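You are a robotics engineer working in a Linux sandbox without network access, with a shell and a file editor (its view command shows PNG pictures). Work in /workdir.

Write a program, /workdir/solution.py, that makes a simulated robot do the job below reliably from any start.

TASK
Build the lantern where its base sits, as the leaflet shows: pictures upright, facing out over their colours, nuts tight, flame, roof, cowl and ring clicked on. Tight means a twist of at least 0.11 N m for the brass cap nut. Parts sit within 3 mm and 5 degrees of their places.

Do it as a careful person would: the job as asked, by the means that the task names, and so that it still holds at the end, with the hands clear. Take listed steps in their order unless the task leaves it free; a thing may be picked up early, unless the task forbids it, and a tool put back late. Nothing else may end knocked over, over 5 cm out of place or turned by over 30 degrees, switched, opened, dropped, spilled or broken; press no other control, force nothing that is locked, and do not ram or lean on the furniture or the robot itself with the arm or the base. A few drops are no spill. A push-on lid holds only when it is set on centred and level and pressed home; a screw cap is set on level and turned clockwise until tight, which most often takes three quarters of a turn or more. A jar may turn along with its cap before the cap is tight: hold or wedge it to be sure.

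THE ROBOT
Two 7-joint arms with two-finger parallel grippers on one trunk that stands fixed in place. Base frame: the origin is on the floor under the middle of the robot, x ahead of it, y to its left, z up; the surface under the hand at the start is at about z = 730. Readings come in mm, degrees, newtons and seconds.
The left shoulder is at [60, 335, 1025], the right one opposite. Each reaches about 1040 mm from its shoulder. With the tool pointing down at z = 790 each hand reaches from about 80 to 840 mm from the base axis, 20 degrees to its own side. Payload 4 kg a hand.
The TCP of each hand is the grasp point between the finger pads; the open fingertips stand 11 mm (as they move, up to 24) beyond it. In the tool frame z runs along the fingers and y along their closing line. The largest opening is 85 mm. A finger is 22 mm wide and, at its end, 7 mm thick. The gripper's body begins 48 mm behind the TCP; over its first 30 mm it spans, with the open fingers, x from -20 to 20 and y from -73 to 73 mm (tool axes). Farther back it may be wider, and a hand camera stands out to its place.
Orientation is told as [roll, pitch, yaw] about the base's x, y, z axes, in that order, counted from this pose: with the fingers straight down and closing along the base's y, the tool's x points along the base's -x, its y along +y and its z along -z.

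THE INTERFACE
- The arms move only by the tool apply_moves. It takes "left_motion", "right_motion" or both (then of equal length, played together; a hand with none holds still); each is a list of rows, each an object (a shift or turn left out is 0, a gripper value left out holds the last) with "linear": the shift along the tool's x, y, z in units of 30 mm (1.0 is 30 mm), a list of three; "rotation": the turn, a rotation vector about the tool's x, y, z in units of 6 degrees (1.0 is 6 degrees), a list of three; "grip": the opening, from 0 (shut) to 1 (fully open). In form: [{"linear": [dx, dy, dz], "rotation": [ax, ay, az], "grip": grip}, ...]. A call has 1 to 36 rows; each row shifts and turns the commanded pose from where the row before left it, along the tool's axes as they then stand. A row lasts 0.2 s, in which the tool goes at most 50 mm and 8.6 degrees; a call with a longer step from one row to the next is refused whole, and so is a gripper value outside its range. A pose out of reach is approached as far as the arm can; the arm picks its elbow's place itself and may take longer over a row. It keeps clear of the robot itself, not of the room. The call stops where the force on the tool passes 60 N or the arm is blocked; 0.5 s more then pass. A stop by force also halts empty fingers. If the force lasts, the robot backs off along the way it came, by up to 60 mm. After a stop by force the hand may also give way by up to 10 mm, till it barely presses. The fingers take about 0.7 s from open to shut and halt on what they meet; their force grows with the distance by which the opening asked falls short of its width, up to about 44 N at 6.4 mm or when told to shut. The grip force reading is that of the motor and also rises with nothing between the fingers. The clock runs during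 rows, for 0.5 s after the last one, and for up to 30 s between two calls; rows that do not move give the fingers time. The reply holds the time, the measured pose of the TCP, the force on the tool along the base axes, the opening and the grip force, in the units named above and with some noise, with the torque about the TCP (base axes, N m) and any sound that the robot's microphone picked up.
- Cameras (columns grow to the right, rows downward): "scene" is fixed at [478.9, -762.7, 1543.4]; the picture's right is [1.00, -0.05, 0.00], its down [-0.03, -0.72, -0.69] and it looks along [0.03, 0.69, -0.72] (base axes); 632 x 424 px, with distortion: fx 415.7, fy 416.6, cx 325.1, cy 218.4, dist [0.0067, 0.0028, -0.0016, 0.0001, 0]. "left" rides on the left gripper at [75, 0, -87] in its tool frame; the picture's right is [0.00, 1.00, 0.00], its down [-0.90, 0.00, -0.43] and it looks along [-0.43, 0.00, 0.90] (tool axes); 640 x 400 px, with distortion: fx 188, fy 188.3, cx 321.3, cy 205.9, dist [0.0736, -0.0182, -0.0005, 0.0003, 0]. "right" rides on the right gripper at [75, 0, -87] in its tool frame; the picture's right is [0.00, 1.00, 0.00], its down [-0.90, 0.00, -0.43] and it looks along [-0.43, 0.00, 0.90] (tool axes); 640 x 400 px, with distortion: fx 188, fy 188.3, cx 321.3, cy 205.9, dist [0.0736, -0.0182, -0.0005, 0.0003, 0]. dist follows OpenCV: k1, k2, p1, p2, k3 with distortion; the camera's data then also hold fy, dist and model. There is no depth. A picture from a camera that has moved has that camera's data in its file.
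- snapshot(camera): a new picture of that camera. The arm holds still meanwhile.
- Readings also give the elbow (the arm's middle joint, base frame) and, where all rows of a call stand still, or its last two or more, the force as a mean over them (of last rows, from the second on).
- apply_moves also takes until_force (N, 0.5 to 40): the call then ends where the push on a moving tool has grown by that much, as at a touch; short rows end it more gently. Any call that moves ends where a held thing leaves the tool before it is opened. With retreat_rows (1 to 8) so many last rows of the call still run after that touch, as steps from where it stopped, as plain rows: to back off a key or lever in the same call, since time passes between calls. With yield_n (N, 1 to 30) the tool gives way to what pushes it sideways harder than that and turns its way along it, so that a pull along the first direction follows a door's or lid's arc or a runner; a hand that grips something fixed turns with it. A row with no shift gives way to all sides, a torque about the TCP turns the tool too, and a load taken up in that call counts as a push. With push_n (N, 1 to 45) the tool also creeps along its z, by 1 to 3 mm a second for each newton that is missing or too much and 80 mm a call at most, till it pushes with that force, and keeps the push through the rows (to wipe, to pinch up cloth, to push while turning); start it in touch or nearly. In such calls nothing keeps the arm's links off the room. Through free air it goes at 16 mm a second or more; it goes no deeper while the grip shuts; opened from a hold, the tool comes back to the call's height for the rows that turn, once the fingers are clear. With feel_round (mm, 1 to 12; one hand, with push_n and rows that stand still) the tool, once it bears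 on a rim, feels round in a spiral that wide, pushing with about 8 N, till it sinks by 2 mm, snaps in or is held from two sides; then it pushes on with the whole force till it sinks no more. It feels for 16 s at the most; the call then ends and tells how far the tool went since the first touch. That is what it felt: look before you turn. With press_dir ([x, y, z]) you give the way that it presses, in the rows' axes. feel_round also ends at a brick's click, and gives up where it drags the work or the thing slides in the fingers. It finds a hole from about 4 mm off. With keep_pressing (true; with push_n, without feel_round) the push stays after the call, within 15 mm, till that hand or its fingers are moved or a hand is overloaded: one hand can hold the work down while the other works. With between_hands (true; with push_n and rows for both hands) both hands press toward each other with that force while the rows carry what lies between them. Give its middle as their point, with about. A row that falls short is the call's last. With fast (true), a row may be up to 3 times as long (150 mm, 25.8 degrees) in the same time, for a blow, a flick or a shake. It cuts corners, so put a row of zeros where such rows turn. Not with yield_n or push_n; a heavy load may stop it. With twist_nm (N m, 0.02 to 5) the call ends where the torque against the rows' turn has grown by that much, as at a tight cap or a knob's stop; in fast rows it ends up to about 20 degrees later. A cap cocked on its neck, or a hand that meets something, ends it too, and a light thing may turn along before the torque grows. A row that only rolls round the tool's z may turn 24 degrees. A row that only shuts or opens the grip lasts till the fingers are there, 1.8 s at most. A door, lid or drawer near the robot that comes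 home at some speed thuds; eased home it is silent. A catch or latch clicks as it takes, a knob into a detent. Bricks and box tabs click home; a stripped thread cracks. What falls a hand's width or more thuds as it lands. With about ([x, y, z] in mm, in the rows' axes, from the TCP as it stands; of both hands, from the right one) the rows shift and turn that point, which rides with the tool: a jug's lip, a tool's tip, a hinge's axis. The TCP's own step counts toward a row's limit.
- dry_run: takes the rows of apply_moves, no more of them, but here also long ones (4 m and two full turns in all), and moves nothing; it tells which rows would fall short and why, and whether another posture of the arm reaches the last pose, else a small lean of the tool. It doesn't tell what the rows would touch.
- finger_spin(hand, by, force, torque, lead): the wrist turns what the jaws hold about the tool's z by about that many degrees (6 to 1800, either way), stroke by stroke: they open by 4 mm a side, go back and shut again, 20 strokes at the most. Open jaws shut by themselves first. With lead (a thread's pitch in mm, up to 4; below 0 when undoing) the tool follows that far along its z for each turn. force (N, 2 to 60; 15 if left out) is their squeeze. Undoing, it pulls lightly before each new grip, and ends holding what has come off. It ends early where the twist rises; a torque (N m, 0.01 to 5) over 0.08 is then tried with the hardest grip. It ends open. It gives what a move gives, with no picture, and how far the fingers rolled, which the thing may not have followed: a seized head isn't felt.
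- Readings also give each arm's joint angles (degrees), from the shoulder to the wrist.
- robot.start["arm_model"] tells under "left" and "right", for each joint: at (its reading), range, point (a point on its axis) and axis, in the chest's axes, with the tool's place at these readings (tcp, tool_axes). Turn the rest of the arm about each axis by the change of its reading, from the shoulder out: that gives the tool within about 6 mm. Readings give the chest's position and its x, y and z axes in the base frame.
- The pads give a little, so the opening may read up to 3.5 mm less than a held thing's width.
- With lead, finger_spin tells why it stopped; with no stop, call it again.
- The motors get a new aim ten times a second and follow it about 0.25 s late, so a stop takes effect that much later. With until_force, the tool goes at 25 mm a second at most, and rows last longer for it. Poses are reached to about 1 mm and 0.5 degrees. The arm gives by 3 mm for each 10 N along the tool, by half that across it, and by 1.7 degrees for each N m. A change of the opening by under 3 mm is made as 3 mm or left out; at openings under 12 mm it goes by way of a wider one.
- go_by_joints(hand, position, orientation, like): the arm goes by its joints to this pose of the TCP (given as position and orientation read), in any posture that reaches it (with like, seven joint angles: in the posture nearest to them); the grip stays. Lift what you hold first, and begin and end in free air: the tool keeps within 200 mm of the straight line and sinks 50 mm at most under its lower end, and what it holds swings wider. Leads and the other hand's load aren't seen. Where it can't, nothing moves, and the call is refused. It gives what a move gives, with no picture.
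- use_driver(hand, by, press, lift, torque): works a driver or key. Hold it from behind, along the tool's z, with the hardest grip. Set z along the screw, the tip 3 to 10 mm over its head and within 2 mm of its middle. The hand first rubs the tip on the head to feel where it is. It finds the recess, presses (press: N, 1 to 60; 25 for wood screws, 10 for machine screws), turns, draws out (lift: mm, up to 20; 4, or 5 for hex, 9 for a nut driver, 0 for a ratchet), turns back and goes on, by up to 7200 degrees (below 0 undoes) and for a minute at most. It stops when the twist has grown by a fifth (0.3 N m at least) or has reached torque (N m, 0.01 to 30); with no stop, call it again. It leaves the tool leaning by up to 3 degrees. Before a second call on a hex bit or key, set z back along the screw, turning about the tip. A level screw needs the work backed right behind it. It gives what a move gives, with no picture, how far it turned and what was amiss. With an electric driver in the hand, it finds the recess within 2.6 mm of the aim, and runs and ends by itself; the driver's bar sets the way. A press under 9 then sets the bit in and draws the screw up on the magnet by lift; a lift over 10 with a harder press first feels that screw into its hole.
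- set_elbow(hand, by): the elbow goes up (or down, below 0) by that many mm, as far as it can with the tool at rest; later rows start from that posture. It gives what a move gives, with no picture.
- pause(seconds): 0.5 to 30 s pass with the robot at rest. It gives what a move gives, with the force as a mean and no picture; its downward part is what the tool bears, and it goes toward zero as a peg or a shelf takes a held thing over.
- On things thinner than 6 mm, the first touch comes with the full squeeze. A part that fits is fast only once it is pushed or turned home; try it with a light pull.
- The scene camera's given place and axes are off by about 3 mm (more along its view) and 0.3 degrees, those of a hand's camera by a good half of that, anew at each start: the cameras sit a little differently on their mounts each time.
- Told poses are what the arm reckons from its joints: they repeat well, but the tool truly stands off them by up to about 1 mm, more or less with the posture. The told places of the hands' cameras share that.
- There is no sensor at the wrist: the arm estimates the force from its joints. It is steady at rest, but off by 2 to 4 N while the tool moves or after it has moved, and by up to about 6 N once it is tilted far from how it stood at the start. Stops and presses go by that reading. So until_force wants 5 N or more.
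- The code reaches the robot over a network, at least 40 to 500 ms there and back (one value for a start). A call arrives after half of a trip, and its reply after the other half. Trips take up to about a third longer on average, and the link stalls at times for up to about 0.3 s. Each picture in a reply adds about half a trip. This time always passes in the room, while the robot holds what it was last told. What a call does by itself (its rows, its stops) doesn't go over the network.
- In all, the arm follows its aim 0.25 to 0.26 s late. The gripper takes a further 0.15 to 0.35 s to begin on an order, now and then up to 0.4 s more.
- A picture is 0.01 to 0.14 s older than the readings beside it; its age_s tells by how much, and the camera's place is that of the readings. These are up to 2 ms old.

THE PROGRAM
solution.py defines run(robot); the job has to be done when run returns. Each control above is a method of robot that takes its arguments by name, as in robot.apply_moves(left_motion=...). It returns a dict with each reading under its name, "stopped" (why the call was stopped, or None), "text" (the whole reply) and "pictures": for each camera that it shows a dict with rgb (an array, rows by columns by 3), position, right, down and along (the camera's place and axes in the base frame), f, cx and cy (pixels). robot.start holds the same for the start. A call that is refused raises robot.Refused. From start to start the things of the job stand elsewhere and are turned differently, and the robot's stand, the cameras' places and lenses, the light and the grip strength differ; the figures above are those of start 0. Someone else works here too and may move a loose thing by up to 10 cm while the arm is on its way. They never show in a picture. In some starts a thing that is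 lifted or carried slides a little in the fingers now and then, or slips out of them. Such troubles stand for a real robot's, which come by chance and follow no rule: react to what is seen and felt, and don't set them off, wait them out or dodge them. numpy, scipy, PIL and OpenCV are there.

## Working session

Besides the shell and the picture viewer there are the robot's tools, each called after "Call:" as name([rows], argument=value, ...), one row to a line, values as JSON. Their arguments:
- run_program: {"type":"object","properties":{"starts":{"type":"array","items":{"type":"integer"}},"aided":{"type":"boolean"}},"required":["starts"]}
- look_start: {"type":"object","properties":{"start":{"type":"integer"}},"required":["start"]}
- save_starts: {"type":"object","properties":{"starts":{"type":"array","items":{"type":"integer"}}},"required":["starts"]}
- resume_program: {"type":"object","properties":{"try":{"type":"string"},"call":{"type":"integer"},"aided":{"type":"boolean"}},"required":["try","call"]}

Start 0 reads:
time: 0.0
left_position: [524.7, 142.9, 997.4]
left_orientation: [0.0, 0.0, -0.1]
left_contact_force: [0.0, 0.0, 0.0]
left_moment: [0.0, 0.0, 0.0]
left_finger_gap: 85.2
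left_grasp_force: 0.1
left_joint angles: [0.5, 33.0, -37.0, 77.2, 19.7, 76.2, 142.4]
left_elbow: [286.0, 335.1, 1379.9]
right_position: [484.8, -244.4, 1009.6]
right_orientation: [0.0, 0.0, -0.1]
right_contact_force: [0.0, 0.0, 0.0]
right_moment: [0.0, 0.0, 0.0]
right_finger_gap: 85.2
right_grasp_force: 0.0
right_joint angles: [-29.5, 34.0, -67.7, 88.9, 31.8, 78.7, 138.9]
right_elbow: [256.1, -452.1, 1376.9]
chest position: [-0.1, -0.1, 1024.7]
chest axes: [[1.0, -0.0004, 0.0], [0.0004, 1.0, 0.0], [0.0, 0.0, 1.0]]
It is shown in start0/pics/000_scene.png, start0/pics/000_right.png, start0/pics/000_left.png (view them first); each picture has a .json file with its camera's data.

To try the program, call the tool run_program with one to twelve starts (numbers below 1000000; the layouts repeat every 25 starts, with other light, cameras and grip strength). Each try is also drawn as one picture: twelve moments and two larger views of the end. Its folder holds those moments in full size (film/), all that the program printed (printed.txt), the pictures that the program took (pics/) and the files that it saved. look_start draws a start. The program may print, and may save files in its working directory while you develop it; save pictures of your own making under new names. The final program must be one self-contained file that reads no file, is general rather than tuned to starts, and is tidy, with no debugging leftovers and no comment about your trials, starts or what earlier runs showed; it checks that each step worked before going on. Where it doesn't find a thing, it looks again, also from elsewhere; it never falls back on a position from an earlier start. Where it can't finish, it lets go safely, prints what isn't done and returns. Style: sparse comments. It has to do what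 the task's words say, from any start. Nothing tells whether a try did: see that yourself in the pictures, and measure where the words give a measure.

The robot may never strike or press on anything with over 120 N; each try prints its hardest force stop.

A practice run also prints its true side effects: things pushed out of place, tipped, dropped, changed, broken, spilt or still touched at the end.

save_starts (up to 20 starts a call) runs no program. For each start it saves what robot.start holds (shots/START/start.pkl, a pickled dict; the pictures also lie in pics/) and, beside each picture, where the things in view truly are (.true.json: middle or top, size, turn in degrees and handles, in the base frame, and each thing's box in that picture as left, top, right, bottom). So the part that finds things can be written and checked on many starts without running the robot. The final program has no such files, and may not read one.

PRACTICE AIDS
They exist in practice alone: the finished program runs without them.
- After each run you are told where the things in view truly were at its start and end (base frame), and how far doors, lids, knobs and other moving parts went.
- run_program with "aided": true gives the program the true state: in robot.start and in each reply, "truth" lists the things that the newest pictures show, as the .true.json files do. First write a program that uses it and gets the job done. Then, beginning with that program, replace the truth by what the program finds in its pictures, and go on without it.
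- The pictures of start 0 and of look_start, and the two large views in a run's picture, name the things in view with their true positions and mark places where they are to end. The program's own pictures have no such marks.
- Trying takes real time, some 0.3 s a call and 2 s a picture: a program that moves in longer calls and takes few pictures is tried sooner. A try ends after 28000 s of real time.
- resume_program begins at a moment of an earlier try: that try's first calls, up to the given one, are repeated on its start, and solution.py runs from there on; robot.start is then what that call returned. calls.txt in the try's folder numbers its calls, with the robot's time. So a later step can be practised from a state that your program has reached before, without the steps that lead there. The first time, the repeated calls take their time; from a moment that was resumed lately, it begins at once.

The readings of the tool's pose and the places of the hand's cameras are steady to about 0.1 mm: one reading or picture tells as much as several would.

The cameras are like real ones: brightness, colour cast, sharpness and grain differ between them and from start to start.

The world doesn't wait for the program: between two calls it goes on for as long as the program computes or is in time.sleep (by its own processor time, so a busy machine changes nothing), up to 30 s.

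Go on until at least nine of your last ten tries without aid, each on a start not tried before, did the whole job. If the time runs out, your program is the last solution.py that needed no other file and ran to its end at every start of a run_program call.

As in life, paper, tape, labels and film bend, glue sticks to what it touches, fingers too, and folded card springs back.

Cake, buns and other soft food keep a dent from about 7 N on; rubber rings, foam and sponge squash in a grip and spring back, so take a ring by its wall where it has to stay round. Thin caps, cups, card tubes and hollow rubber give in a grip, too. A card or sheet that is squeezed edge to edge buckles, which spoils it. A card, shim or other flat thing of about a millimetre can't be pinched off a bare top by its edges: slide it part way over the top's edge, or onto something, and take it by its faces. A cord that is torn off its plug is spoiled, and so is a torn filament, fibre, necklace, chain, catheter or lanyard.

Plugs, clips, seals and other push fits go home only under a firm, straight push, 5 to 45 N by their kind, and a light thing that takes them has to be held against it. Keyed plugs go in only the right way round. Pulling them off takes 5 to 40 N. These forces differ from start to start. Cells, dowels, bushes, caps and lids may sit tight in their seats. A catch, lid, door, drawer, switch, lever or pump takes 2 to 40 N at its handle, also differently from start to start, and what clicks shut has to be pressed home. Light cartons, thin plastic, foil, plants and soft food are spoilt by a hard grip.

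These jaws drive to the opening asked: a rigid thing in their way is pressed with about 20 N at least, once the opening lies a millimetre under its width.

```bash
cd /workdir; ls -laR . | head -50; cat start0/pics/*.json; nproc; free -g
```

```text
.:
total 16
drwxr-xr-x  4 agent agent 4096 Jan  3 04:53 .
drwxr-xr-x 22 root  root  4096 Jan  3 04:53 ..
drwxr-xr-x  2 agent agent 4096 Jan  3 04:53 pics
drwxr-xr-x  3 agent agent 4096 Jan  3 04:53 start0

./pics:
total 8
drwxr-xr-x 2 agent agent 4096 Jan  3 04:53 .
drwxr-xr-x 4 agent agent 4096 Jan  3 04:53 ..

./start0:
total 12
drwxr-xr-x 3 agent agent 4096 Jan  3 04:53 .
drwxr-xr-x 4 agent agent 4096 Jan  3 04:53 ..
drwxr-xr-x 2 agent agent 4096 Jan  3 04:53 pics

./start0/pics:
total 1060
drwxr-xr-x 2 agent agent   4096 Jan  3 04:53 .
drwxr-xr-x 3 agent agent   4096 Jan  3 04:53 ..
-rw-r--r-- 1 agent agent    271 Jan  1  1970 000_left.json
-rw-r--r-- 1 agent agent 389507 Jan  1  1970 000_left.png
-rw-r--r-- 1 agent agent    272 Jan  1  1970 000_right.json
-rw-r--r-- 1 agent agent 322758 Jan  1  1970 000_right.png
-rw-r--r-- 1 agent agent    274 Jan  1  1970 000_scene.json
-rw-r--r-- 1 agent agent 346316 Jan  1  1970 000_scene.png
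{"position": [449.0, 142.3, 1084.4], "right": [0.0016, 1.0, -0.0008], "down": [0.902, -0.0012, 0.4315], "along": [0.4315, -0.0014, -0.902], "f": 188.0, "cx": 321.3, "cy": 205.9, "fy": 188.3, "dist": [0.0736, -0.0182, -0.0005, 0.0003, 0], "model": "radial", "age_s": 0.05}{"position": [409.8, -243.6, 1096.1], "right": [0.0017, 1.0, -0.0002], "down": [0.902, -0.0013, 0.4316], "along": [0.4316, -0.001, -0.902], "f": 188.0, "cx": 321.3, "cy": 205.9, "fy": 188.3, "dist": [0.0736, -0.0182, -0.0005, 0.0003, 0], "model": "radial", "age_s": 0.047}{"position": [478.9, -762.7, 1543.4], "right": [0.999, -0.0451, 0.0], "down": [-0.0325, -0.7196, -0.6937], "along": [0.0313, 0.6929, -0.7203], "f": 415.7, "cx": 325.1, "cy": 218.4, "fy": 416.6, "dist": [0.0067, 0.0028, -0.0016, 0.0001, 0], "model": "radial", "age_s": 0.069}2
               total        used        free      shared  buff/cache   available
Mem:               3           0           3           0           0           3
Swap:              0           0           0
```

View /workdir/start0/pics/000_scene.png

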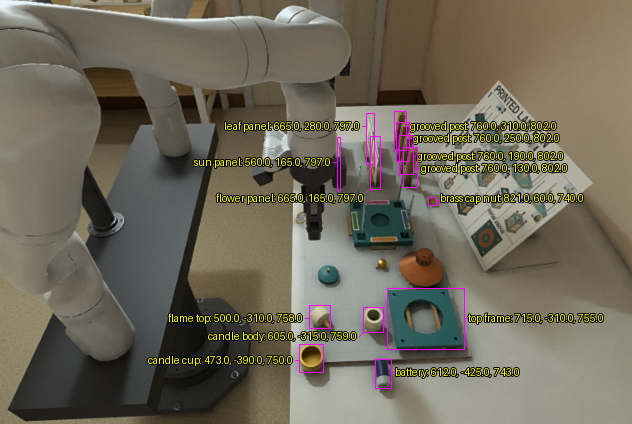

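View /workdir/start0/pics/000_right.png

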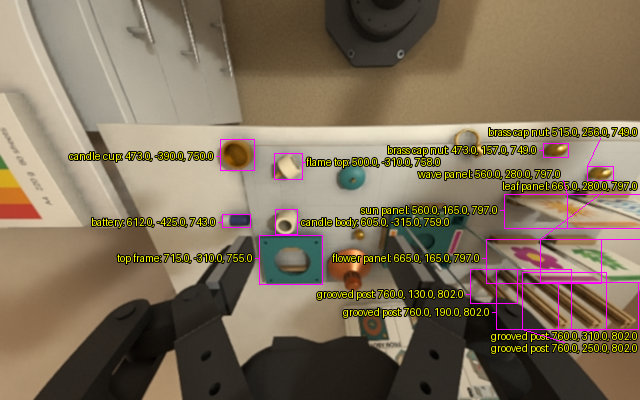

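View /workdir/start0/pics/000_left.png

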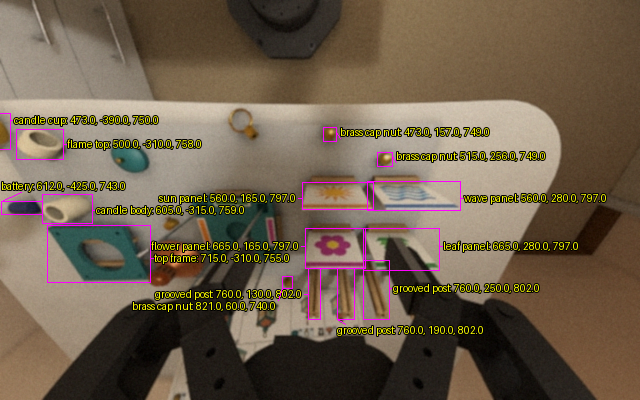

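Call:
save_starts(starts=[0,1,2,3,4,5,6,7,8,9,10,11])

```text
shots/0: start.pkl, pics/000_scene.true.json, pics/000_right.true.json, pics/000_left.true.json
shots/1: start.pkl, pics/000_scene.true.json, pics/000_right.true.json, pics/000_left.true.json
shots/2: start.pkl, pics/000_scene.true.json, pics/000_right.true.json, pics/000_left.true.json
shots/3: start.pkl, pics/000_scene.true.json, pics/000_right.true.json, pics/000_left.true.json
shots/4: start.pkl, pics/000_scene.true.json, pics/000_right.true.json, pics/000_left.true.json
shots/5: start.pkl, pics/000_scene.true.json, pics/000_right.true.json, pics/000_left.true.json
shots/6: start.pkl, pics/000_scene.true.json, pics/000_right.true.json, pics/000_left.true.json
shots/7: start.pkl, pics/000_scene.true.json, pics/000_right.true.json, pics/000_left.true.json
shots/8: start.pkl, pics/000_scene.true.json, pics/000_right.true.json, pics/000_left.true.json
shots/9: start.pkl, pics/000_scene.true.json, pics/000_right.true.json, pics/000_left.true.json
shots/10: start.pkl, pics/000_scene.true.json, pics/000_right.true.json, pics/000_left.true.json
shots/11: start.pkl, pics/000_scene.true.json, pics/000_right.true.json, pics/000_left.true.json
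```

Call:
look_start(start=1)

```text
time: 0.0
left_position: [530.1, 121.1, 1019.8]
left_orientation: [0.0, 0.0, 0.0]
left_contact_force: [0.0, 0.0, 0.0]
left_moment: [0.0, 0.0, 0.0]
left_finger_gap: 85.2
left_grasp_force: 0.1
left_joint angles: [7.8, 32.3, -28.8, 71.3, 15.1, 80.0, 144.6]
left_elbow: [281.2, 306.0, 1382.1]
right_position: [541.0, -366.3, 1005.6]
right_orientation: [0.0, -0.1, -0.1]
right_contact_force: [0.0, 0.0, 0.0]
right_moment: [0.0, 0.0, 0.0]
right_finger_gap: 85.2
right_grasp_force: 0.1
right_joint angles: [27.7, 31.8, 53.7, 82.4, -25.6, 78.6, -153.2]
right_elbow: [264.0, -232.0, 1379.9]
chest position: [0.1, -0.1, 1024.9]
chest axes: [[1.0, -0.0004, 0.0], [0.0004, 1.0, 0.0], [0.0, 0.0, 1.0]]
pictures: runs/002_start1/pics/000_scene.png, runs/002_start1/pics/000_right.png, runs/002_start1/pics/000_left.png
```

```bash
cd /workdir; ls -R shots/0; python3 -c "
import json
d=json.load(open('shots/0/pics/000_scene.true.json'))
print(type(d))
if isinstance(d,dict):
    for k,v in d.items():
        if isinstance(v,list):
            print(k)
            for x in v: print('  ',x)
        else: print(k,v)
else:
    for x in d: print(x)
"
python3 -c "
import pickle
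d=pickle.load(open('shots/0/start.pkl','rb'))
for k,v in d.items():
    if k!='pictures': print(k,v)
print({k:{kk:(vv if kk!='rgb' else vv.shape) for kk,vv in v.items()} for k,v in d['pictures'].items()})
"
```

```text
shots/0:
pics
start.pkl

shots/0/pics:
000_left.json
000_left.png
000_left.true.json
000_right.json
000_right.png
000_right.true.json
000_scene.json
000_scene.png
000_scene.true.json
<class 'dict'>
time_s 0.0
things
   {'name': 'candle cup', 'centre': [473.0, -390.0, 750.0], 'size': [48.0, 48.0, 23.0], 'yaw': 27.0, 'tilt': 0, 'foot_top_z': [739.0, 762.0], 'box': [299, 344, 323, 372]}
   {'name': 'candle body', 'centre': [605.0, -315.0, 759.0], 'size': [38.0, 38.0, 40.0], 'yaw': 180.0, 'tilt': 0, 'foot_top_z': [739.0, 779.0], 'box': [363, 307, 383, 332]}
   {'name': 'battery', 'centre': [612.0, -425.0, 743.0], 'size': [26.0, 26.0, 50.0], 'yaw': 1.0, 'tilt': 90, 'foot_top_z': [728.0, 757.0], 'box': [375, 359, 391, 388]}
   {'name': 'grooved post', 'centre': [760.0, 310.0, 802.0], 'size': [20.0, 20.0, 126.0], 'yaw': -90.0, 'tilt': 0, 'foot_top_z': [739.0, 865.0], 'box': [394, 111, 406, 150]}
   {'name': 'grooved post', 'centre': [760.0, 250.0, 802.0], 'size': [20.0, 20.0, 126.0], 'yaw': -90.0, 'tilt': 0, 'foot_top_z': [739.0, 865.0], 'box': [396, 122, 409, 161]}
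   {'name': 'grooved post', 'centre': [760.0, 190.0, 802.0], 'size': [20.0, 20.0, 126.0], 'yaw': -90.0, 'tilt': 0, 'foot_top_z': [739.0, 865.0], 'box': [399, 135, 413, 174]}
   {'name': 'grooved post', 'centre': [760.0, 130.0, 802.0], 'size': [20.0, 20.0, 126.0], 'yaw': -90.0, 'tilt': 0, 'foot_top_z': [739.0, 865.0], 'box': [403, 147, 417, 187]}
   {'name': 'leaf panel', 'centre': [665.0, 280.0, 797.0], 'size': [96.0, 3.0, 116.0], 'yaw': -90.0, 'tilt': 0, 'foot_top_z': [739.0, 855.0], 'box': [366, 113, 374, 164]}
   {'name': 'sun panel', 'centre': [560.0, 165.0, 797.0], 'size': [96.0, 3.0, 116.0], 'yaw': -90.0, 'tilt': 0, 'foot_top_z': [739.0, 855.0], 'box': [337, 137, 340, 190]}
   {'name': 'wave panel', 'centre': [560.0, 280.0, 797.0], 'size': [96.0, 3.0, 116.0], 'yaw': -90.0, 'tilt': 0, 'foot_top_z': [739.0, 855.0]}
   {'name': 'flower panel', 'centre': [665.0, 165.0, 797.0], 'size': [96.0, 3.0, 116.0], 'yaw': -90.0, 'tilt': 0, 'foot_top_z': [739.0, 855.0], 'box': [370, 136, 380, 189]}
   {'name': 'top frame', 'centre': [715.0, -310.0, 755.0], 'size': [136.0, 136.0, 8.0], 'yaw': -90.0, 'tilt': 0, 'foot_top_z': [751.0, 759.0], 'box': [387, 288, 464, 349]}
   {'name': 'flame top', 'centre': [500.0, -310.0, 758.0], 'size': [38.0, 38.0, 47.0], 'yaw': 18.0, 'tilt': 90, 'foot_top_z': [739.0, 777.0], 'box': [309, 305, 330, 328]}
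   {'name': 'brass cap nut', 'centre': [821.0, 60.0, 740.0], 'size': [21.0, 21.0, 20.0], 'yaw': -74.0, 'tilt': 88, 'foot_top_z': [726.0, 755.0], 'box': [428, 197, 436, 205]}
   {'name': 'brass cap nut', 'centre': [515.0, 256.0, 749.0], 'size': [21.0, 21.0, 20.0], 'yaw': -169.0, 'tilt': 0, 'foot_top_z': [739.0, 758.0]}
   {'name': 'brass cap nut', 'centre': [473.0, 157.0, 749.0], 'size': [21.0, 21.0, 20.0], 'yaw': 22.0, 'tilt': 0, 'foot_top_z': [739.0, 758.0]}
stopped None
text time: 0.0
left_position: [524.7, 142.9, 997.4]
left_orientation: [0.0, 0.0, -0.1]
left_contact_force: [0.0, 0.0, 0.0]
left_moment: [0.0, 0.0, 0.0]
left_finger_gap: 85.2
left_grasp_force: 0.1
left_joint angles: [0.5, 33.0, -37.0, 77.2, 19.7, 76.2, 142.4]
left_elbow: [286.0, 335.1, 1379.9]
right_position: [484.8, -244.4, 1009.6]
right_orientation: [0.0, 0.0, -0.1]
right_contact_force: [0.0, 0.0, 0.0]
right_moment: [0.0, 0.0, 0.0]
right_finger_gap: 85.2
right_grasp_force: 0.0
right_joint angles: [-29.5, 34.0, -67.7, 88.9, 31.8, 78.7, 138.9]
right_elbow: [256.1, -452.1, 1376.9]
chest position: [-0.1, -0.1, 1024.7]
chest axes: [[1.0, -0.0004, 0.0], [0.0004, 1.0, 0.0], [0.0, 0.0, 1.0]]
time 0.0
left_position [524.7, 142.9, 997.4]
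left_orientation [0.0, 0.0, -0.1]
left_contact_force [0.0, 0.0, 0.0]
left_moment [0.0, 0.0, 0.0]
left_finger_gap 85.2
left_grasp_force 0.1
left_joint angles [0.5, 33.0, -37.0, 77.2, 19.7, 76.2, 142.4]
left_elbow [286.0, 335.1, 1379.9]
right_position [484.8, -244.4, 1009.6]
right_orientation [0.0, 0.0, -0.1]
right_contact_force [0.0, 0.0, 0.0]
right_moment [0.0, 0.0, 0.0]
right_finger_gap 85.2
right_grasp_force 0.0
right_joint angles [-29.5, 34.0, -67.7, 88.9, 31.8, 78.7, 138.9]
right_elbow [256.1, -452.1, 1376.9]
chest position [-0.1, -0.1, 1024.7]
chest axes [[1.0, -0.0004, 0.0], [0.0004, 1.0, 0.0], [0.0, 0.0, 1.0]]
arm_model {'left': {'at': [0.48, 32.99, -36.96, 77.22, 19.71, 76.17, 142.41], 'range': [[-175.0, 175.0], [-126.0, 126.0], [-175.0, 175.0], [2.0, 145.0], [-175.0, 175.0], [-117.0, 117.0], [-175.0, 175.0]], 'point': [[60.0, 330.0, -128.4], [60.0, 335.4, 0.0], [174.6, 340.8, 176.5], [285.9, 334.8, 355.0], [443.0, 206.1, 307.4], [524.3, 143.2, 282.1], [524.3, 143.1, 114.6]], 'axis': [[0.0, 0.0, -1.0], [0.0083, 1.0, 0.0], [0.5444, -0.0045, 0.8388], [0.511, 0.7948, -0.3274], [0.7691, -0.5928, -0.2387], [0.6105, 0.792, 0.0001], [0.0004, -0.0001, -1.0]], 'slides': [False, False, False, False, False, False, False], 'tcp': [524.3, 143.0, -27.4], 'tool_axes': [[-1.0, 0.0006, -0.0004], [0.0006, 1.0, -0.0001], [0.0004, -0.0001, -1.0]]}, 'right': {'at': [-29.54, 33.99, -67.7, 88.85, 31.81, 78.7, 138.92], 'range': [[-175.0, 175.0], [-126.0, 126.0], [-175.0, 175.0], [2.0, 145.0], [-175.0, 175.0], [-117.0, 117.0], [-175.0, 175.0]], 'point': [[60.0, -330.0, -128.4], [57.4, -334.7, 0.0], [156.5, -398.2, 174.4], [255.8, -451.7, 352.2], [406.8, -312.9, 314.7], [485.1, -244.5, 294.0], [485.0, -244.3, 126.6]], 'axis': [[0.0, 0.0, 1.0], [0.4931, 0.87, 0.0], [-0.4863, 0.2756, -0.8292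], [-0.4804, 0.7084, 0.5172], [-0.7395, -0.6442, 0.1954], [-0.6568, 0.7541, 0.0003], [-0.0001, -0.0006, 1.0]], 'slides': [False, False, False, False, False, False, False], 'tcp': [485.0, -244.2, -15.5], 'tool_axes': [[-1.0, 0.0005, -0.0001], [0.0005, 1.0, 0.0006], [0.0001, 0.0006, -1.0]]}}
{'scene': {'position': array([ 478.9, -762.7, 1543.4]), 'right': array([ 0.999 , -0.0451,  0.    ]), 'down': array([-0.0325, -0.7196, -0.6937]), 'along': array([ 0.0313,  0.6929, -0.7203]), 'f': 415.7, 'cx': 325.1, 'cy': 218.4, 'fy': 416.6, 'dist': array([ 0.0067,  0.0028, -0.0016,  0.0001,  0.    ]), 'model': 'radial', 'age_s': 0.069, 'rgb': (424, 632, 3)}, 'right': {'position': array([ 409.8, -243.6, 1096.1]), 'right': array([ 1.7e-03,  1.0e+00, -2.0e-04]), 'down': array([ 0.902 , -0.0013,  0.4316]), 'along': array([ 0.4316, -0.001 , -0.902 ]), 'f': 188.0, 'cx': 321.3, 'cy': 205.9, 'fy': 188.3, 'dist': array([ 0.0736, -0.0182, -0.0005,  0.0003,  0.    ]), 'model': 'radial', 'age_s': 0.047, 'rgb': (400, 640, 3)}, 'left': {'position': array([ 449. ,  142.3, 1084.4]), 'right': array([ 1.6e-03,  1.0e+00, -8.0e-04]), 'down': array([ 0.902 , -0.0012,  0.4315]), 'along': array([ 0.4315, -0.0014, -0.902 ]), 'f': 188.0, 'cx': 321.3, 'cy': 205.9, 'fy': 188.3, 'dist': array([ 0.0736, -0.0182, -0.0005,  0.0003,  0.    ]), 'model': 'radial', 'age_s': 0.05, 'rgb': (400, 640, 3)}}
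```

View /workdir/runs/002_start1/pics/000_scene.png

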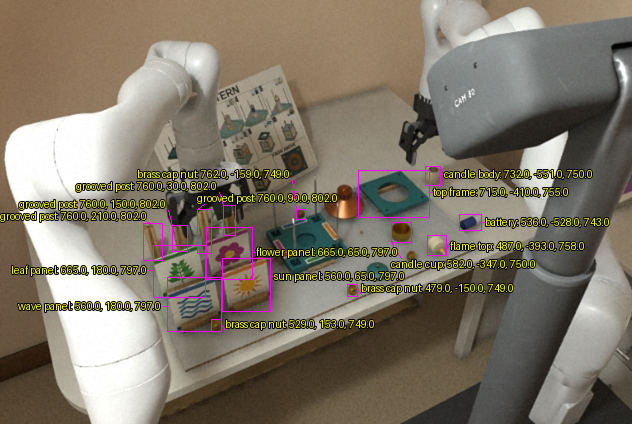

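Call:
save_starts(starts=[12,13,14,15,16,17,18,19,20,21,22,23,24])

```text
shots/12: start.pkl, pics/000_scene.true.json, pics/000_right.true.json, pics/000_left.true.json
shots/13: start.pkl, pics/000_scene.true.json, pics/000_right.true.json, pics/000_left.true.json
shots/14: start.pkl, pics/000_scene.true.json, pics/000_right.true.json, pics/000_left.true.json
shots/15: start.pkl, pics/000_scene.true.json, pics/000_right.true.json, pics/000_left.true.json
shots/16: start.pkl, pics/000_scene.true.json, pics/000_right.true.json, pics/000_left.true.json
shots/17: start.pkl, pics/000_scene.true.json, pics/000_right.true.json, pics/000_left.true.json
shots/18: start.pkl, pics/000_scene.true.json, pics/000_right.true.json, pics/000_left.true.json
shots/19: start.pkl, pics/000_scene.true.json, pics/000_right.true.json, pics/000_left.true.json
shots/20: start.pkl, pics/000_scene.true.json, pics/000_right.true.json, pics/000_left.true.json
shots/21: start.pkl, pics/000_scene.true.json, pics/000_right.true.json, pics/000_left.true.json
shots/22: start.pkl, pics/000_scene.true.json, pics/000_right.true.json, pics/000_left.true.json
shots/23: start.pkl, pics/000_scene.true.json, pics/000_right.true.json, pics/000_left.true.json
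shots/24: start.pkl, pics/000_scene.true.json, pics/000_right.true.json, pics/000_left.true.json
```

```bash
cd /workdir; mkdir -p tools; cat > tools/truth.py <<'E'
import json,glob,sys
def load(s):
    seen={}
    for c in ['scene','left','right']:
        d=json.load(open(f'/workdir/shots/{s}/pics/000_{c}.true.json'))
        for t in d['things']:
            seen[(t['name'],tuple(t.get('centre',t.get('top',[]))))]=t
    return list(seen.values())
if __name__=='__main__':
    for s in sys.argv[1:]:
        print('start',s, json.load(open(f'/workdir/shots/{s}/pics/000_scene.json'))['position'])
        for t in sorted(load(s),key=lambda t:t['name']):
            print('  ',t['name'],*[v for k,v in t.items() if k not in('name','box')])
E
python3 tools/truth.py 0 1 2; python3 - <<'E'
import sys; sys.path.insert(0,'tools')
from truth import load
import collections,json
c=collections.Counter()
for s in range(25):
    for t in load(s): c[(t['name'],tuple(t['size']))]+=1
for k in sorted(c): print(k,c[k])
print(json.load(open('shots/1/pics/000_left.true.json')).keys())
E
```

```text
start 0 [478.9, -762.7, 1543.4]
   battery [612.0, -425.0, 743.0] [26.0, 26.0, 50.0] 1.0 90 [728.0, 757.0]
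   brass cap nut [821.0, 60.0, 740.0] [21.0, 21.0, 20.0] -74.0 88 [726.0, 755.0]
   brass cap nut [515.0, 256.0, 749.0] [21.0, 21.0, 20.0] -169.0 0 [739.0, 758.0]
   brass cap nut [473.0, 157.0, 749.0] [21.0, 21.0, 20.0] 22.0 0 [739.0, 758.0]
   candle body [605.0, -315.0, 759.0] [38.0, 38.0, 40.0] 180.0 0 [739.0, 779.0]
   candle cup [473.0, -390.0, 750.0] [48.0, 48.0, 23.0] 27.0 0 [739.0, 762.0]
   flame top [500.0, -310.0, 758.0] [38.0, 38.0, 47.0] 18.0 90 [739.0, 777.0]
   flower panel [665.0, 165.0, 797.0] [96.0, 3.0, 116.0] -90.0 0 [739.0, 855.0]
   grooved post [760.0, 310.0, 802.0] [20.0, 20.0, 126.0] -90.0 0 [739.0, 865.0]
   grooved post [760.0, 250.0, 802.0] [20.0, 20.0, 126.0] -90.0 0 [739.0, 865.0]
   grooved post [760.0, 190.0, 802.0] [20.0, 20.0, 126.0] -90.0 0 [739.0, 865.0]
   grooved post [760.0, 130.0, 802.0] [20.0, 20.0, 126.0] -90.0 0 [739.0, 865.0]
   leaf panel [665.0, 280.0, 797.0] [96.0, 3.0, 116.0] -90.0 0 [739.0, 855.0]
   sun panel [560.0, 165.0, 797.0] [96.0, 3.0, 116.0] -90.0 0 [739.0, 855.0]
   top frame [715.0, -310.0, 755.0] [136.0, 136.0, 8.0] -90.0 0 [751.0, 759.0]
   wave panel [560.0, 280.0, 797.0] [96.0, 3.0, 116.0] -90.0 0 [739.0, 855.0]
start 1 [-243.4, 302.9, 1723.5]
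   battery [536.0, -528.0, 743.0] [26.0, 26.0, 50.0] 3.0 90 [728.0, 757.0]
   brass cap nut [529.0, 153.0, 749.0] [21.0, 21.0, 20.0] 117.0 0 [739.0, 758.0]
   brass cap nut [762.0, -159.0, 749.0] [21.0, 21.0, 20.0] 170.0 0 [739.0, 758.0]
   brass cap nut [479.0, -150.0, 749.0] [21.0, 21.0, 20.0] -6.0 0 [739.0, 758.0]
   candle body [732.0, -551.0, 750.0] [38.0, 38.0, 40.0] 51.0 0 [730.0, 770.0]
   candle cup [582.0, -347.0, 750.0] [48.0, 48.0, 23.0] -84.0 0 [739.0, 762.0]
   flame top [487.0, -393.0, 758.0] [38.0, 38.0, 47.0] -98.0 90 [739.0, 777.0]
   flower panel [665.0, 65.0, 797.0] [96.0, 3.0, 116.0] -90.0 0 [739.0, 855.0]
   grooved post [760.0, 210.0, 802.0] [20.0, 20.0, 126.0] -90.0 0 [739.0, 865.0]
   grooved post [760.0, 150.0, 802.0] [20.0, 20.0, 126.0] -90.0 0 [739.0, 865.0]
   grooved post [760.0, 90.0, 802.0] [20.0, 20.0, 126.0] -90.0 0 [739.0, 865.0]
   grooved post [760.0, 30.0, 802.0] [20.0, 20.0, 126.0] -90.0 0 [739.0, 865.0]
   leaf panel [665.0, 180.0, 797.0] [96.0, 3.0, 116.0] -90.0 0 [739.0, 855.0]
   sun panel [560.0, 65.0, 797.0] [96.0, 3.0, 116.0] -90.0 0 [739.0, 855.0]
   top frame [715.0, -410.0, 755.0] [136.0, 136.0, 8.0] -90.0 0 [751.0, 759.0]
   wave panel [560.0, 180.0, 797.0] [96.0, 3.0, 116.0] -90.0 0 [739.0, 855.0]
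start 2 [369.8, -691.5, 1520.8]
   battery [740.0, -404.0, 755.0] [26.0, 26.0, 50.0] -80.0 0 [730.0, 780.0]
   brass cap nut [486.0, -2.0, 749.0] [21.0, 21.0, 20.0] 40.0 0 [739.0, 758.0]
   brass cap nut [474.0, 55.0, 749.0] [21.0, 21.0, 20.0] 44.0 0 [739.0, 758.0]
   brass cap nut [523.0, 232.0, 749.0] [21.0, 21.0, 20.0] -148.0 0 [739.0, 758.0]
   candle body [518.0, -341.0, 759.0] [38.0, 38.0, 40.0] 114.0 0 [739.0, 779.0]
   candle cup [454.0, -247.0, 749.0] [48.0, 48.0, 23.0] 164.0 21 [728.0, 770.0]
   flame top [527.0, -204.0, 758.0] [38.0, 38.0, 47.0] 56.0 90 [739.0, 777.0]
   flower panel [665.0, 215.0, 797.0] [96.0, 3.0, 116.0] -90.0 0 [739.0, 855.0]
   grooved post [760.0, 360.0, 802.0] [20.0, 20.0, 126.0] -90.0 0 [739.0, 865.0]
   grooved post [760.0, 300.0, 802.0] [20.0, 20.0, 126.0] -90.0 0 [739.0, 865.0]
   grooved post [760.0, 240.0, 802.0] [20.0, 20.0, 126.0] -90.0 0 [739.0, 865.0]
   grooved post [760.0, 180.0, 802.0] [20.0, 20.0, 126.0] -90.0 0 [739.0, 865.0]
   leaf panel [665.0, 330.0, 797.0] [96.0, 3.0, 116.0] -90.0 0 [739.0, 855.0]
   sun panel [560.0, 215.0, 797.0] [96.0, 3.0, 116.0] -90.0 0 [739.0, 855.0]
   top frame [715.0, -260.0, 755.0] [136.0, 136.0, 8.0] -90.0 0 [751.0, 759.0]
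   wave panel [560.0, 330.0, 797.0] [96.0, 3.0, 116.0] -90.0 0 [739.0, 855.0]
('battery', (26.0, 26.0, 50.0)) 25
('brass cap nut', (21.0, 21.0, 20.0)) 75
('candle body', (38.0, 38.0, 40.0)) 25
('candle cup', (48.0, 48.0, 23.0)) 25
('flame top', (38.0, 38.0, 47.0)) 25
('flower panel', (96.0, 3.0, 116.0)) 25
('grooved post', (20.0, 20.0, 126.0)) 100
('leaf panel', (96.0, 3.0, 116.0)) 25
('sun panel', (96.0, 3.0, 116.0)) 25
('top frame', (136.0, 136.0, 8.0)) 25
('wave panel', (96.0, 3.0, 116.0)) 25
dict_keys(['time_s', 'things'])
```

```bash
cd /workdir; python3 - <<'E'
import sys; sys.path.insert(0,'tools')
from truth import load
import json
for s in range(25):
    T=load(s)
    g=lambda n:[t for t in T if t['name']==n]
    f=lambda t:'(%d,%d,%d y%d t%d)'%(*t['centre'],t['yaw'],t['tilt'])
    print(s,'cam',[int(v) for v in json.load(open(f'shots/{s}/pics/000_scene.json'))['position']],'frame',f(g('top frame')[0]),'sun',f(g('sun panel')[0]),'leaf',f(g('leaf panel')[0]),'post',f(g('grooved post')[0]))
    print('    cup',f(g('candle cup')[0]),'body',f(g('candle body')[0]),'bat',f(g('battery')[0]),'flame',f(g('flame top')[0]))
    print('    nuts',*[f(t) for t in g('brass cap nut')])
E
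python3 - <<'E'
import pickle,cv2,numpy as np
ims=[]
for s in range(6):
    d=pickle.load(open(f'/workdir/shots/{s}/start.pkl','rb'))
    ims.append(d['pictures']['scene']['rgb'])
    print(ims[-1].shape)
m=np.vstack([np.hstack(ims[i:i+2]) for i in (0,2,4)])
cv2.imwrite('/tmp/m.png',m[:,:,::-1])
E
```

```text
0 cam [478, -762, 1543] frame (715,-310,755 y-90 t0) sun (560,165,797 y-90 t0) leaf (665,280,797 y-90 t0) post (760,310,802 y-90 t0)
    cup (473,-390,750 y27 t0) body (605,-315,759 y180 t0) bat (612,-425,743 y1 t90) flame (500,-310,758 y18 t90)
    nuts (821,60,740 y-74 t88) (515,256,749 y-169 t0) (473,157,749 y22 t0)
1 cam [-243, 302, 1723] frame (715,-410,755 y-90 t0) sun (560,65,797 y-90 t0) leaf (665,180,797 y-90 t0) post (760,210,802 y-90 t0)
    cup (582,-347,750 y-84 t0) body (732,-551,750 y51 t0) bat (536,-528,743 y3 t90) flame (487,-393,758 y-98 t90)
    nuts (529,153,749 y117 t0) (762,-159,749 y170 t0) (479,-150,749 y-6 t0)
2 cam [369, -691, 1520] frame (715,-260,755 y-90 t0) sun (560,215,797 y-90 t0) leaf (665,330,797 y-90 t0) post (760,360,802 y-90 t0)
    cup (454,-247,749 y164 t21) body (518,-341,759 y114 t0) bat (740,-404,755 y-80 t0) flame (527,-204,758 y56 t90)
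    nuts (486,-2,749 y40 t0) (474,55,749 y44 t0) (523,232,749 y-148 t0)
3 cam [452, 941, 1625] frame (715,-310,755 y-90 t0) sun (560,165,797 y-90 t0) leaf (665,280,797 y-90 t0) post (760,310,802 y-90 t0)
    cup (605,-240,750 y180 t0) body (503,-466,750 y126 t0) bat (543,-430,743 y180 t90) flame (516,-285,758 y-21 t90)
    nuts (473,-14,749 y143 t0) (554,-214,749 y-138 t0) (772,-61,749 y-12 t0)
4 cam [156, 1015, 1531] frame (715,-260,755 y-90 t0) sun (560,215,797 y-90 t0) leaf (665,330,797 y-90 t0) post (760,360,802 y-90 t0)
    cup (473,-157,750 y-41 t0) body (605,-295,759 y150 t0) bat (532,-384,743 y1 t90) flame (459,50,758 y-117 t90)
    nuts (439,250,740 y82 t90) (695,150,749 y-33 t0) (448,-7,740 y-151 t0)
5 cam [498, -722, 1513] frame (715,-260,755 y-90 t0) sun (560,215,797 y-90 t0) leaf (665,330,797 y-90 t0) post (760,360,802 y-90 t0)
    cup (627,-89,750 y-179 t0) body (606,-411,750 y-41 t0) bat (583,-332,764 y110 t0) flame (475,-324,758 y-50 t90)
    nuts (468,180,749 y-35 t0) (516,149,749 y77 t0) (483,330,749 y25 t0)
6 cam [147, 607, 1401] frame (715,-310,755 y-90 t0) sun (560,165,797 y-90 t0) leaf (665,280,797 y-90 t0) post (760,310,802 y-90 t0)
    cup (536,-287,750 y-10 t0) body (641,-451,750 y-42 t0) bat (516,-373,764 y42 t0) flame (451,-247,749 y-3 t90)
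    nuts (517,359,740 y-114 t0) (651,78,749 y-166 t0) (486,210,749 y-82 t0)
7 cam [486, -761, 1578] frame (715,-360,755 y-90 t0) sun (560,115,797 y-90 t0) leaf (665,230,797 y-90 t0) post (760,260,802 y-90 t0)
    cup (562,-296,750 y-87 t0) body (665,-474,750 y22 t0) bat (648,-532,755 y-110 t0) flame (483,-222,758 y38 t90)
    nuts (499,-99,749 y106 t0) (633,85,749 y27 t0) (442,175,740 y91 t87)
8 cam [159, 478, 1931] frame (715,-360,755 y-90 t0) sun (560,115,797 y-90 t0) leaf (665,230,797 y-90 t0) post (760,260,802 y-90 t0)
    cup (606,-280,750 y-90 t0) body (630,-478,749 y-173 t90) bat (686,-564,755 y125 t0) flame (576,-340,758 y56 t90)
    nuts (448,-118,743 y-69 t30) (480,-15,749 y-85 t0) (491,114,749 y114 t0)
9 cam [243, 662, 1921] frame (715,-260,755 y-90 t0) sun (560,215,797 y-90 t0) leaf (665,330,797 y-90 t0) post (760,360,802 y-90 t0)
    cup (786,44,750 y140 t0) body (599,-407,750 y-49 t0) bat (663,-386,755 y168 t0) flame (471,28,758 y61 t90)
    nuts (518,377,749 y91 t0) (439,231,740 y-72 t88) (660,-75,749 y99 t0)
10 cam [454, -835, 1450] frame (715,-310,755 y-90 t0) sun (560,165,797 y-90 t0) leaf (665,280,797 y-90 t0) post (760,310,802 y-90 t0)
    cup (529,-228,750 y3 t0) body (606,-356,759 y-155 t0) bat (585,-487,755 y155 t0) flame (469,-263,758 y-11 t90)
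    nuts (500,-25,749 y86 t0) (837,118,740 y178 t180) (445,132,740 y161 t0)
11 cam [356, 524, 1537] frame (715,-310,755 y-90 t0) sun (560,165,797 y-90 t0) leaf (665,280,797 y-90 t0) post (760,310,802 y-90 t0)
    cup (572,-246,750 y179 t0) body (600,-488,750 y-179 t0) bat (589,-356,764 y-36 t0) flame (606,-147,758 y155 t90)
    nuts (472,-221,749 y-54 t0) (740,91,749 y-150 t0) (479,172,749 y25 t0)
12 cam [435, -734, 1544] frame (715,-310,755 y-90 t0) sun (560,165,797 y-90 t0) leaf (665,280,797 y-90 t0) post (760,310,802 y-90 t0)
    cup (465,-190,750 y-55 t0) body (596,-464,750 y-152 t0) bat (562,-431,743 y-1 t90) flame (535,-254,758 y94 t90)
    nuts (756,75,749 y176 t0) (444,-314,740 y-58 t87) (520,-115,749 y-28 t0)
13 cam [255, -789, 1438] frame (715,-310,755 y-90 t0) sun (560,165,797 y-90 t0) leaf (665,280,797 y-90 t0) post (760,310,802 y-90 t0)
    cup (554,-237,750 y-124 t0) body (510,-460,750 y-25 t0) bat (661,-432,755 y117 t0) flame (468,-258,758 y19 t90)
    nuts (442,29,740 y105 t0) (509,-157,749 y-156 t0) (701,98,749 y-154 t0)
14 cam [493, -697, 1570] frame (715,-310,755 y-90 t0) sun (560,165,797 y-90 t0) leaf (665,280,797 y-90 t0) post (760,310,802 y-90 t0)
    cup (504,80,750 y-152 t0) body (591,-452,750 y39 t0) bat (686,-437,755 y154 t0) flame (484,-286,758 y83 t90)
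    nuts (717,123,749 y-66 t0) (511,235,749 y70 t0) (465,147,749 y37 t0)
15 cam [310, 979, 1565] frame (715,-310,755 y-90 t0) sun (560,165,797 y-90 t0) leaf (665,280,797 y-90 t0) post (760,310,802 y-90 t0)
    cup (479,-229,750 y-76 t0) body (508,-461,750 y-114 t0) bat (515,-344,764 y-55 t0) flame (482,-153,758 y36 t90)
    nuts (524,306,749 y-86 t0) (641,-180,749 y166 t0) (522,256,749 y-158 t0)
16 cam [199, -885, 1746] frame (715,-310,755 y-90 t0) sun (560,165,797 y-90 t0) leaf (665,280,797 y-90 t0) post (760,310,802 y-90 t0)
    cup (507,-85,750 y61 t0) body (571,-319,759 y5 t0) bat (507,-371,764 y17 t0) flame (460,-272,758 y149 t90)
    nuts (538,-243,749 y144 t0) (605,107,749 y118 t0) (472,4,749 y148 t0)
17 cam [455, -759, 1470] frame (715,-310,755 y-90 t0) sun (560,165,797 y-90 t0) leaf (665,280,797 y-90 t0) post (760,310,802 y-90 t0)
    cup (468,-63,750 y-3 t0) body (630,-446,750 y83 t0) bat (565,-453,755 y10 t0) flame (573,-244,758 y49 t90)
    nuts (571,-126,749 y101 t0) (446,187,740 y89 t0) (648,82,749 y-134 t0)
18 cam [187, 1167, 1973] frame (715,-310,755 y-90 t0) sun (560,165,797 y-90 t0) leaf (665,280,797 y-90 t0) post (760,310,802 y-90 t0)
    cup (455,-245,749 y81 t22) body (558,-338,759 y-113 t0) bat (648,-493,755 y53 t0) flame (540,-201,758 y2 t90)
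    nuts (448,83,740 y-81 t87) (475,253,749 y25 t0) (481,-156,749 y39 t0)
19 cam [608, -677, 1543] frame (715,-210,755 y-90 t0) sun (560,265,797 y-90 t0) leaf (665,380,797 y-90 t0) post (760,410,802 y-90 t0)
    cup (574,-55,750 y-135 t0) body (604,-268,759 y93 t0) bat (650,-403,755 y146 t0) flame (480,-264,758 y-6 t90)
    nuts (504,363,749 y54 t0) (610,193,749 y-143 t0) (485,-102,749 y-32 t0)
20 cam [237, 544, 1533] frame (715,-310,755 y-90 t0) sun (560,165,797 y-90 t0) leaf (665,280,797 y-90 t0) post (760,310,802 y-90 t0)
    cup (569,-237,750 y-8 t0) body (629,-451,750 y-65 t0) bat (529,-327,764 y-55 t0) flame (477,-216,758 y-18 t90)
    nuts (477,156,749 y-96 t0) (461,96,749 y93 t0) (489,-86,749 y-119 t0)
21 cam [537, 552, 1551] frame (715,-310,755 y-90 t0) sun (560,165,797 y-90 t0) leaf (665,280,797 y-90 t0) post (760,310,802 y-90 t0)
    cup (605,-240,750 y180 t0) body (522,-304,759 y-160 t0) bat (515,-440,755 y-165 t0) flame (511,-109,758 y30 t90)
    nuts (797,11,749 y-133 t0) (495,16,749 y-35 t0) (507,75,749 y-95 t0)
22 cam [286, 633, 1497] frame (715,-210,755 y-90 t0) sun (560,265,797 y-90 t0) leaf (665,380,797 y-90 t0) post (760,410,802 y-90 t0)
    cup (604,-104,750 y75 t0) body (582,-235,759 y164 t0) bat (565,-339,755 y89 t0) flame (510,-142,758 y-71 t90)
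    nuts (503,-28,749 y27 t0) (447,-60,743 y39 t31) (780,66,749 y-110 t0)
23 cam [11, 341, 1472] frame (715,-410,755 y-90 t0) sun (560,65,797 y-90 t0) leaf (665,180,797 y-90 t0) post (760,210,802 y-90 t0)
    cup (469,-405,750 y75 t0) body (684,-551,750 y70 t0) bat (592,-462,764 y-20 t0) flame (643,-244,758 y-101 t90)
    nuts (555,-239,749 y167 t0) (483,-307,749 y86 t0) (488,-14,749 y-35 t0)
24 cam [385, 578, 1535] frame (715,-310,755 y-90 t0) sun (560,165,797 y-90 t0) leaf (665,280,797 y-90 t0) post (760,310,802 y-90 t0)
    cup (486,-392,750 y102 t0) body (671,-434,750 y152 t0) bat (533,-330,764 y-46 t0) flame (527,-96,758 y-165 t90)
    nuts (494,204,749 y167 t0) (762,-46,749 y-143 t0) (562,-48,749 y99 t0)
(424, 632, 3)
(424, 632, 3)
(424, 632, 3)
(424, 632, 3)
(424, 632, 3)
(424, 632, 3)
```

View /tmp/m.png

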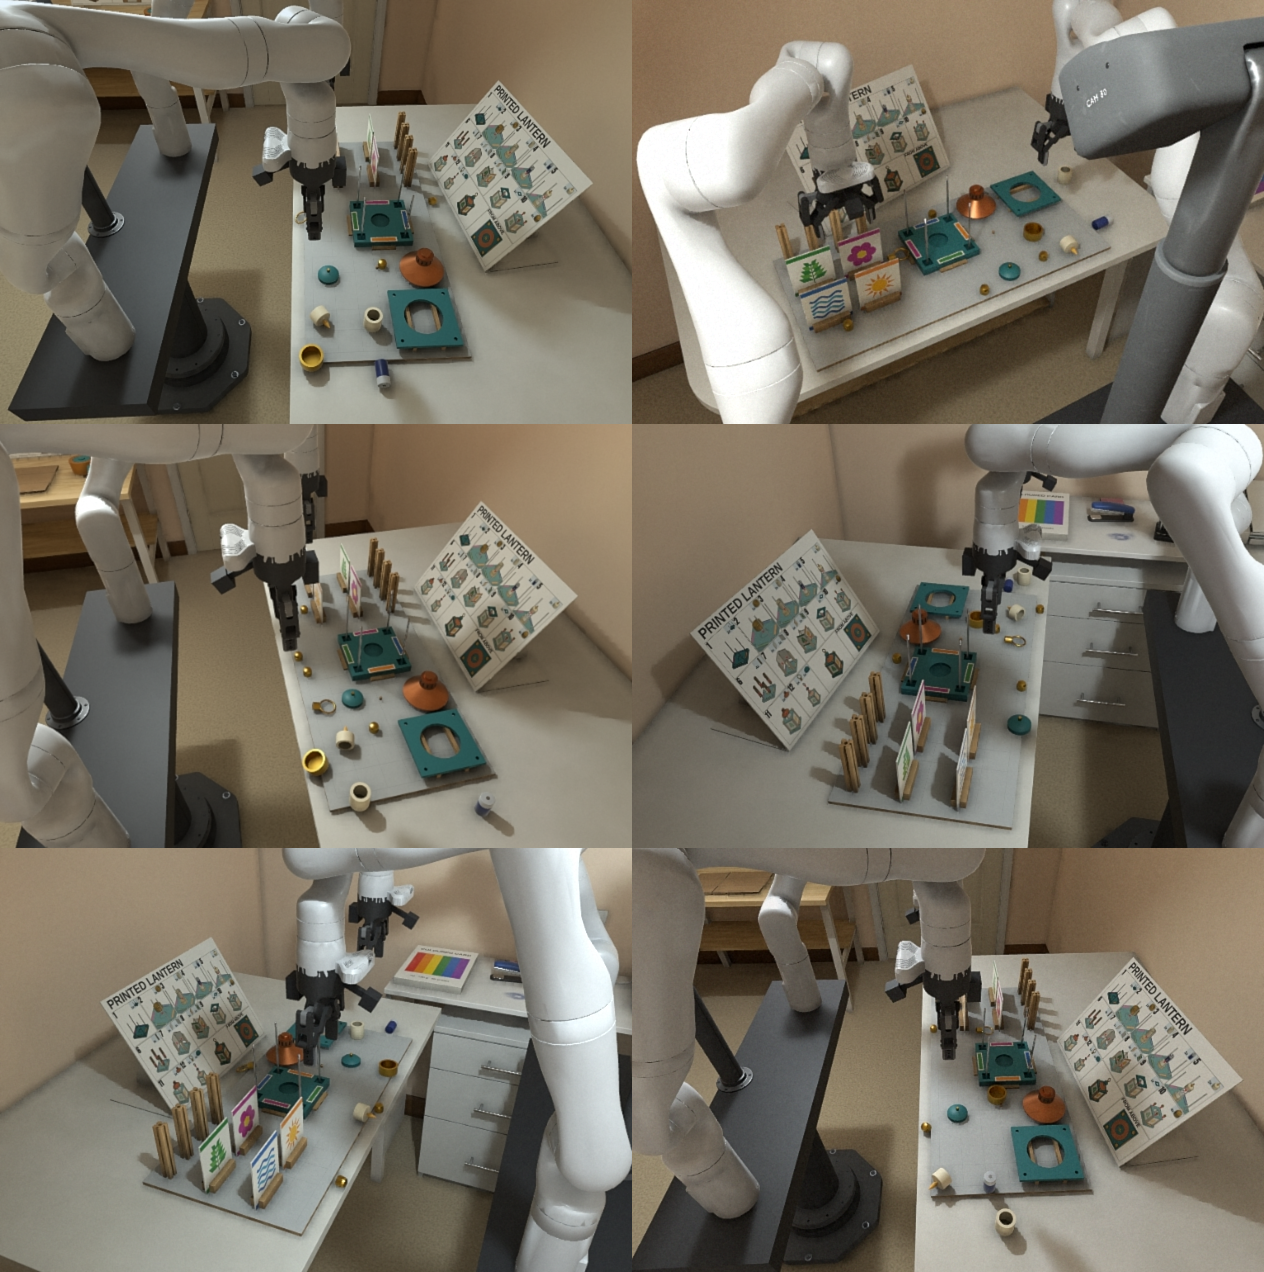

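```bash
cd /workdir; cat > tools/cam.py <<'E'
import numpy as np, cv2, json, pickle
def K(p): return np.array([[p['f'],0,p['cx']],[0,p.get('fy',p['f']),p['cy']],[0,0,1.]])
def Rc(p): return np.array([p['right'],p['down'],p['along']],float).T
def ray(p,uv):
    n=cv2.undistortPoints(np.array(uv,float).reshape(-1,1,2),K(p),np.array(p['dist'],float)).reshape(-1,2)
    return np.c_[n,np.ones(len(n))]@Rc(p).T
def onz(p,uv,z):
    d=ray(p,uv); o=np.array(p['position'])
    return o+d*((z-o[2])/d[:,2])[:,None]
def proj(p,P):
    q=(np.array(P,float).reshape(-1,3)-np.array(p['position']))@Rc(p)
    x=q[:,0]/q[:,2]; y=q[:,1]/q[:,2]; k1,k2,p1,p2,k3=p['dist']; r=x*x+y*y
    s=1+k1*r+k2*r*r+k3*r**3
    return np.c_[p['f']*(x*s+2*p1*x*y+p2*(r+2*x*x))+p['cx'], p['fy']*(y*s+p1*(r+2*y*y)+2*p2*x*y)+p['cy']]
def tri(obs):
    A=np.zeros((3,3)); b=np.zeros(3)
    for p,uv in obs:
        d=ray(p,uv)[0]; d/=np.linalg.norm(d); M=np.eye(3)-np.outer(d,d); A+=M; b+=M@np.array(p['position'])
    return np.linalg.solve(A,b)
def loadpic(f):
    p=json.load(open(f.rsplit('.',1)[0]+'.json')); p['rgb']=cv2.imread(f)[:,:,::-1].copy()
    for k in('position','right','down','along','dist'): p[k]=np.array(p[k],float)
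    return p
def start(s): return pickle.load(open(f'/workdir/shots/{s}/start.pkl','rb'))
E
python3 - <<'E'
import sys; sys.path.insert(0,'tools')
from cam import *
p=start(0)['pictures']['scene']; q=start(3)['pictures']['scene']
print(onz(p,[(487,272),(434,175)],730))
print(tri([(p,(499,80)),(q,(690-632,636-424))]), tri([(p,(592,181)),(q,(811-632,530-424))]))
print(onz(p,[(380,220)],765), onz(p,[(422,268)],745),onz(p,[(329,275),(381,265),(301,217)],745))
E
```

```text
[[ 896.65301273 -177.35468228  730.        ]
 [ 850.51116355  185.86718137  730.        ]]
[1009.12803624  257.47225538 1010.89097199] [ 997.16631632 -188.57601057 1012.96358001]
[[654.49031367 -26.09772499 765.        ]] [[ 737.67969534 -169.43842993  745.        ]] [[ 514.4347     -179.86456757  745.        ]
 [ 641.0071392  -156.05345074  745.        ]
 [ 449.4241675    13.41103191  745.        ]]
```

```bash
cd /workdir; mkdir -p exp; cat > exp/lib0.py <<'E'
import numpy as np, cv2, pickle, os, time
from scipy.spatial.transform import Rotation as Rot
R0=np.diag([-1.,1,-1])
def rpy(r,p,y): return Rot.from_euler('xyz',[r,p,y],degrees=True).as_matrix()@R0
class B:
    def __init__(s,robot): s.r=robot; s.s=robot.start; s.n=0
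    def pose(s,h): return np.array(s.s[h+'_position'],float), rpy(*s.s[h+'_orientation'])
    def rows(s,h,p,R=None,step=45,grip=None,start=None,turn=8):
        p0,Ra=start or s.pose(h)
        if R is None: R=Ra
        p=np.array(p,float); rv=Rot.from_matrix(Ra.T@R).as_rotvec()
        n=int(max(1,np.ceil(np.linalg.norm(p-p0)/step),np.ceil(np.degrees(np.linalg.norm(rv))/turn)))
        out=[]; Rk=Ra
        for i in range(n):
            row={'linear':list(Rk.T@(p-p0)/n/30),'rotation':list(np.degrees(rv)/n/6)}
            if grip is not None: row['grip']=grip
            out.append(row); Rk=Rk@Rot.from_rotvec(rv/n).as_matrix()
        return out
    def go(s,h,p,R=None,step=45,grip=None,**kw):
        rows=s.rows(h,p,R,step,grip)
        for i in range(0,len(rows),36):
            s.s=s.r.apply_moves(**{h+'_motion':rows[i:i+36]},**kw)
        print('go',h,np.round(p,1),'->',s.s[h+'_position'],s.s[h+'_orientation'],s.s[h+'_contact_force'],s.s[h+'_finger_gap'],s.s['stopped'],s.s['time'],list(s.s['pictures']))
        return s.s
    def grip(s,h,g):
        s.s=s.r.apply_moves(**{h+'_motion':[{'grip':g}]})
        print('grip',h,g,'->',s.s[h+'_position'],s.s[h+'_contact_force'],s.s[h+'_finger_gap'],s.s[h+'_grasp_force'],s.s['stopped'],s.s['time'])
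    def snap(s,c,name=None):
        r=s.r.snapshot(camera=c); p=r['pictures'][c]
        if name: pickle.dump(r,open(name+'.pkl','wb'))
        return p
E
cat > exp/e1.py <<'E'
def run(robot):
    b=B(robot)
    print(os.getcwd(), os.listdir('.'), [x for x in dir(robot) if x[0]!='_'])
    print([ (t['name'],t['centre']) for t in robot.start['truth']] if isinstance(robot.start.get('truth'),list) else robot.start.get('truth'))
    b.go('left',[520,400,1000],rpy(0,0,0))
    print(b.s['text'])
    b.go('right',[600,-160,1000],rpy(0,0,0))
    r=robot.snapshot(camera='right'); print(r['text'], r.keys())
    for y in (-130,-30,70,170):
        b.go('right',[850,y,980],rpy(0,-60,0))
        b.go('right',[925,y,960],rpy(0,-60,0)); b.snap('right',f'leafA{y}')
        if y<100:
            b.go('right',[900,y,880],rpy(0,-30,0)); b.snap('right',f'leafB{y}')
        else:
            b.go('right',[910,y,900],rpy(0,-30,0)); b.snap('right',f'leafB{y}')
        b.go('right',[850,y,980],rpy(0,-60,0))
    b.go('right',[700,-30,950],rpy(0,0,0)); b.snap('right','base1')
    b.go('right',[690,-30,900],rpy(0,0,0)); b.snap('right','base2')
    for n,(x,y) in dict(roof=(738,-170),frame=(715,-310),body=(605,-315),bat=(612,-425),cup=(473,-390),flame=(500,-310),cowl=(514,-180),ring=(449,13)).items():
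        b.go('right',[x+30,y,910],rpy(0,0,0))
        b.go('right',[x+30,y,830 if n=='roof' else 805],rpy(0,0,0)); b.snap('right',n)
        b.go('right',[x+30,y,910],rpy(0,0,0))
E
cat exp/lib0.py exp/e1.py > solution.py
```

```text
(no output)
```

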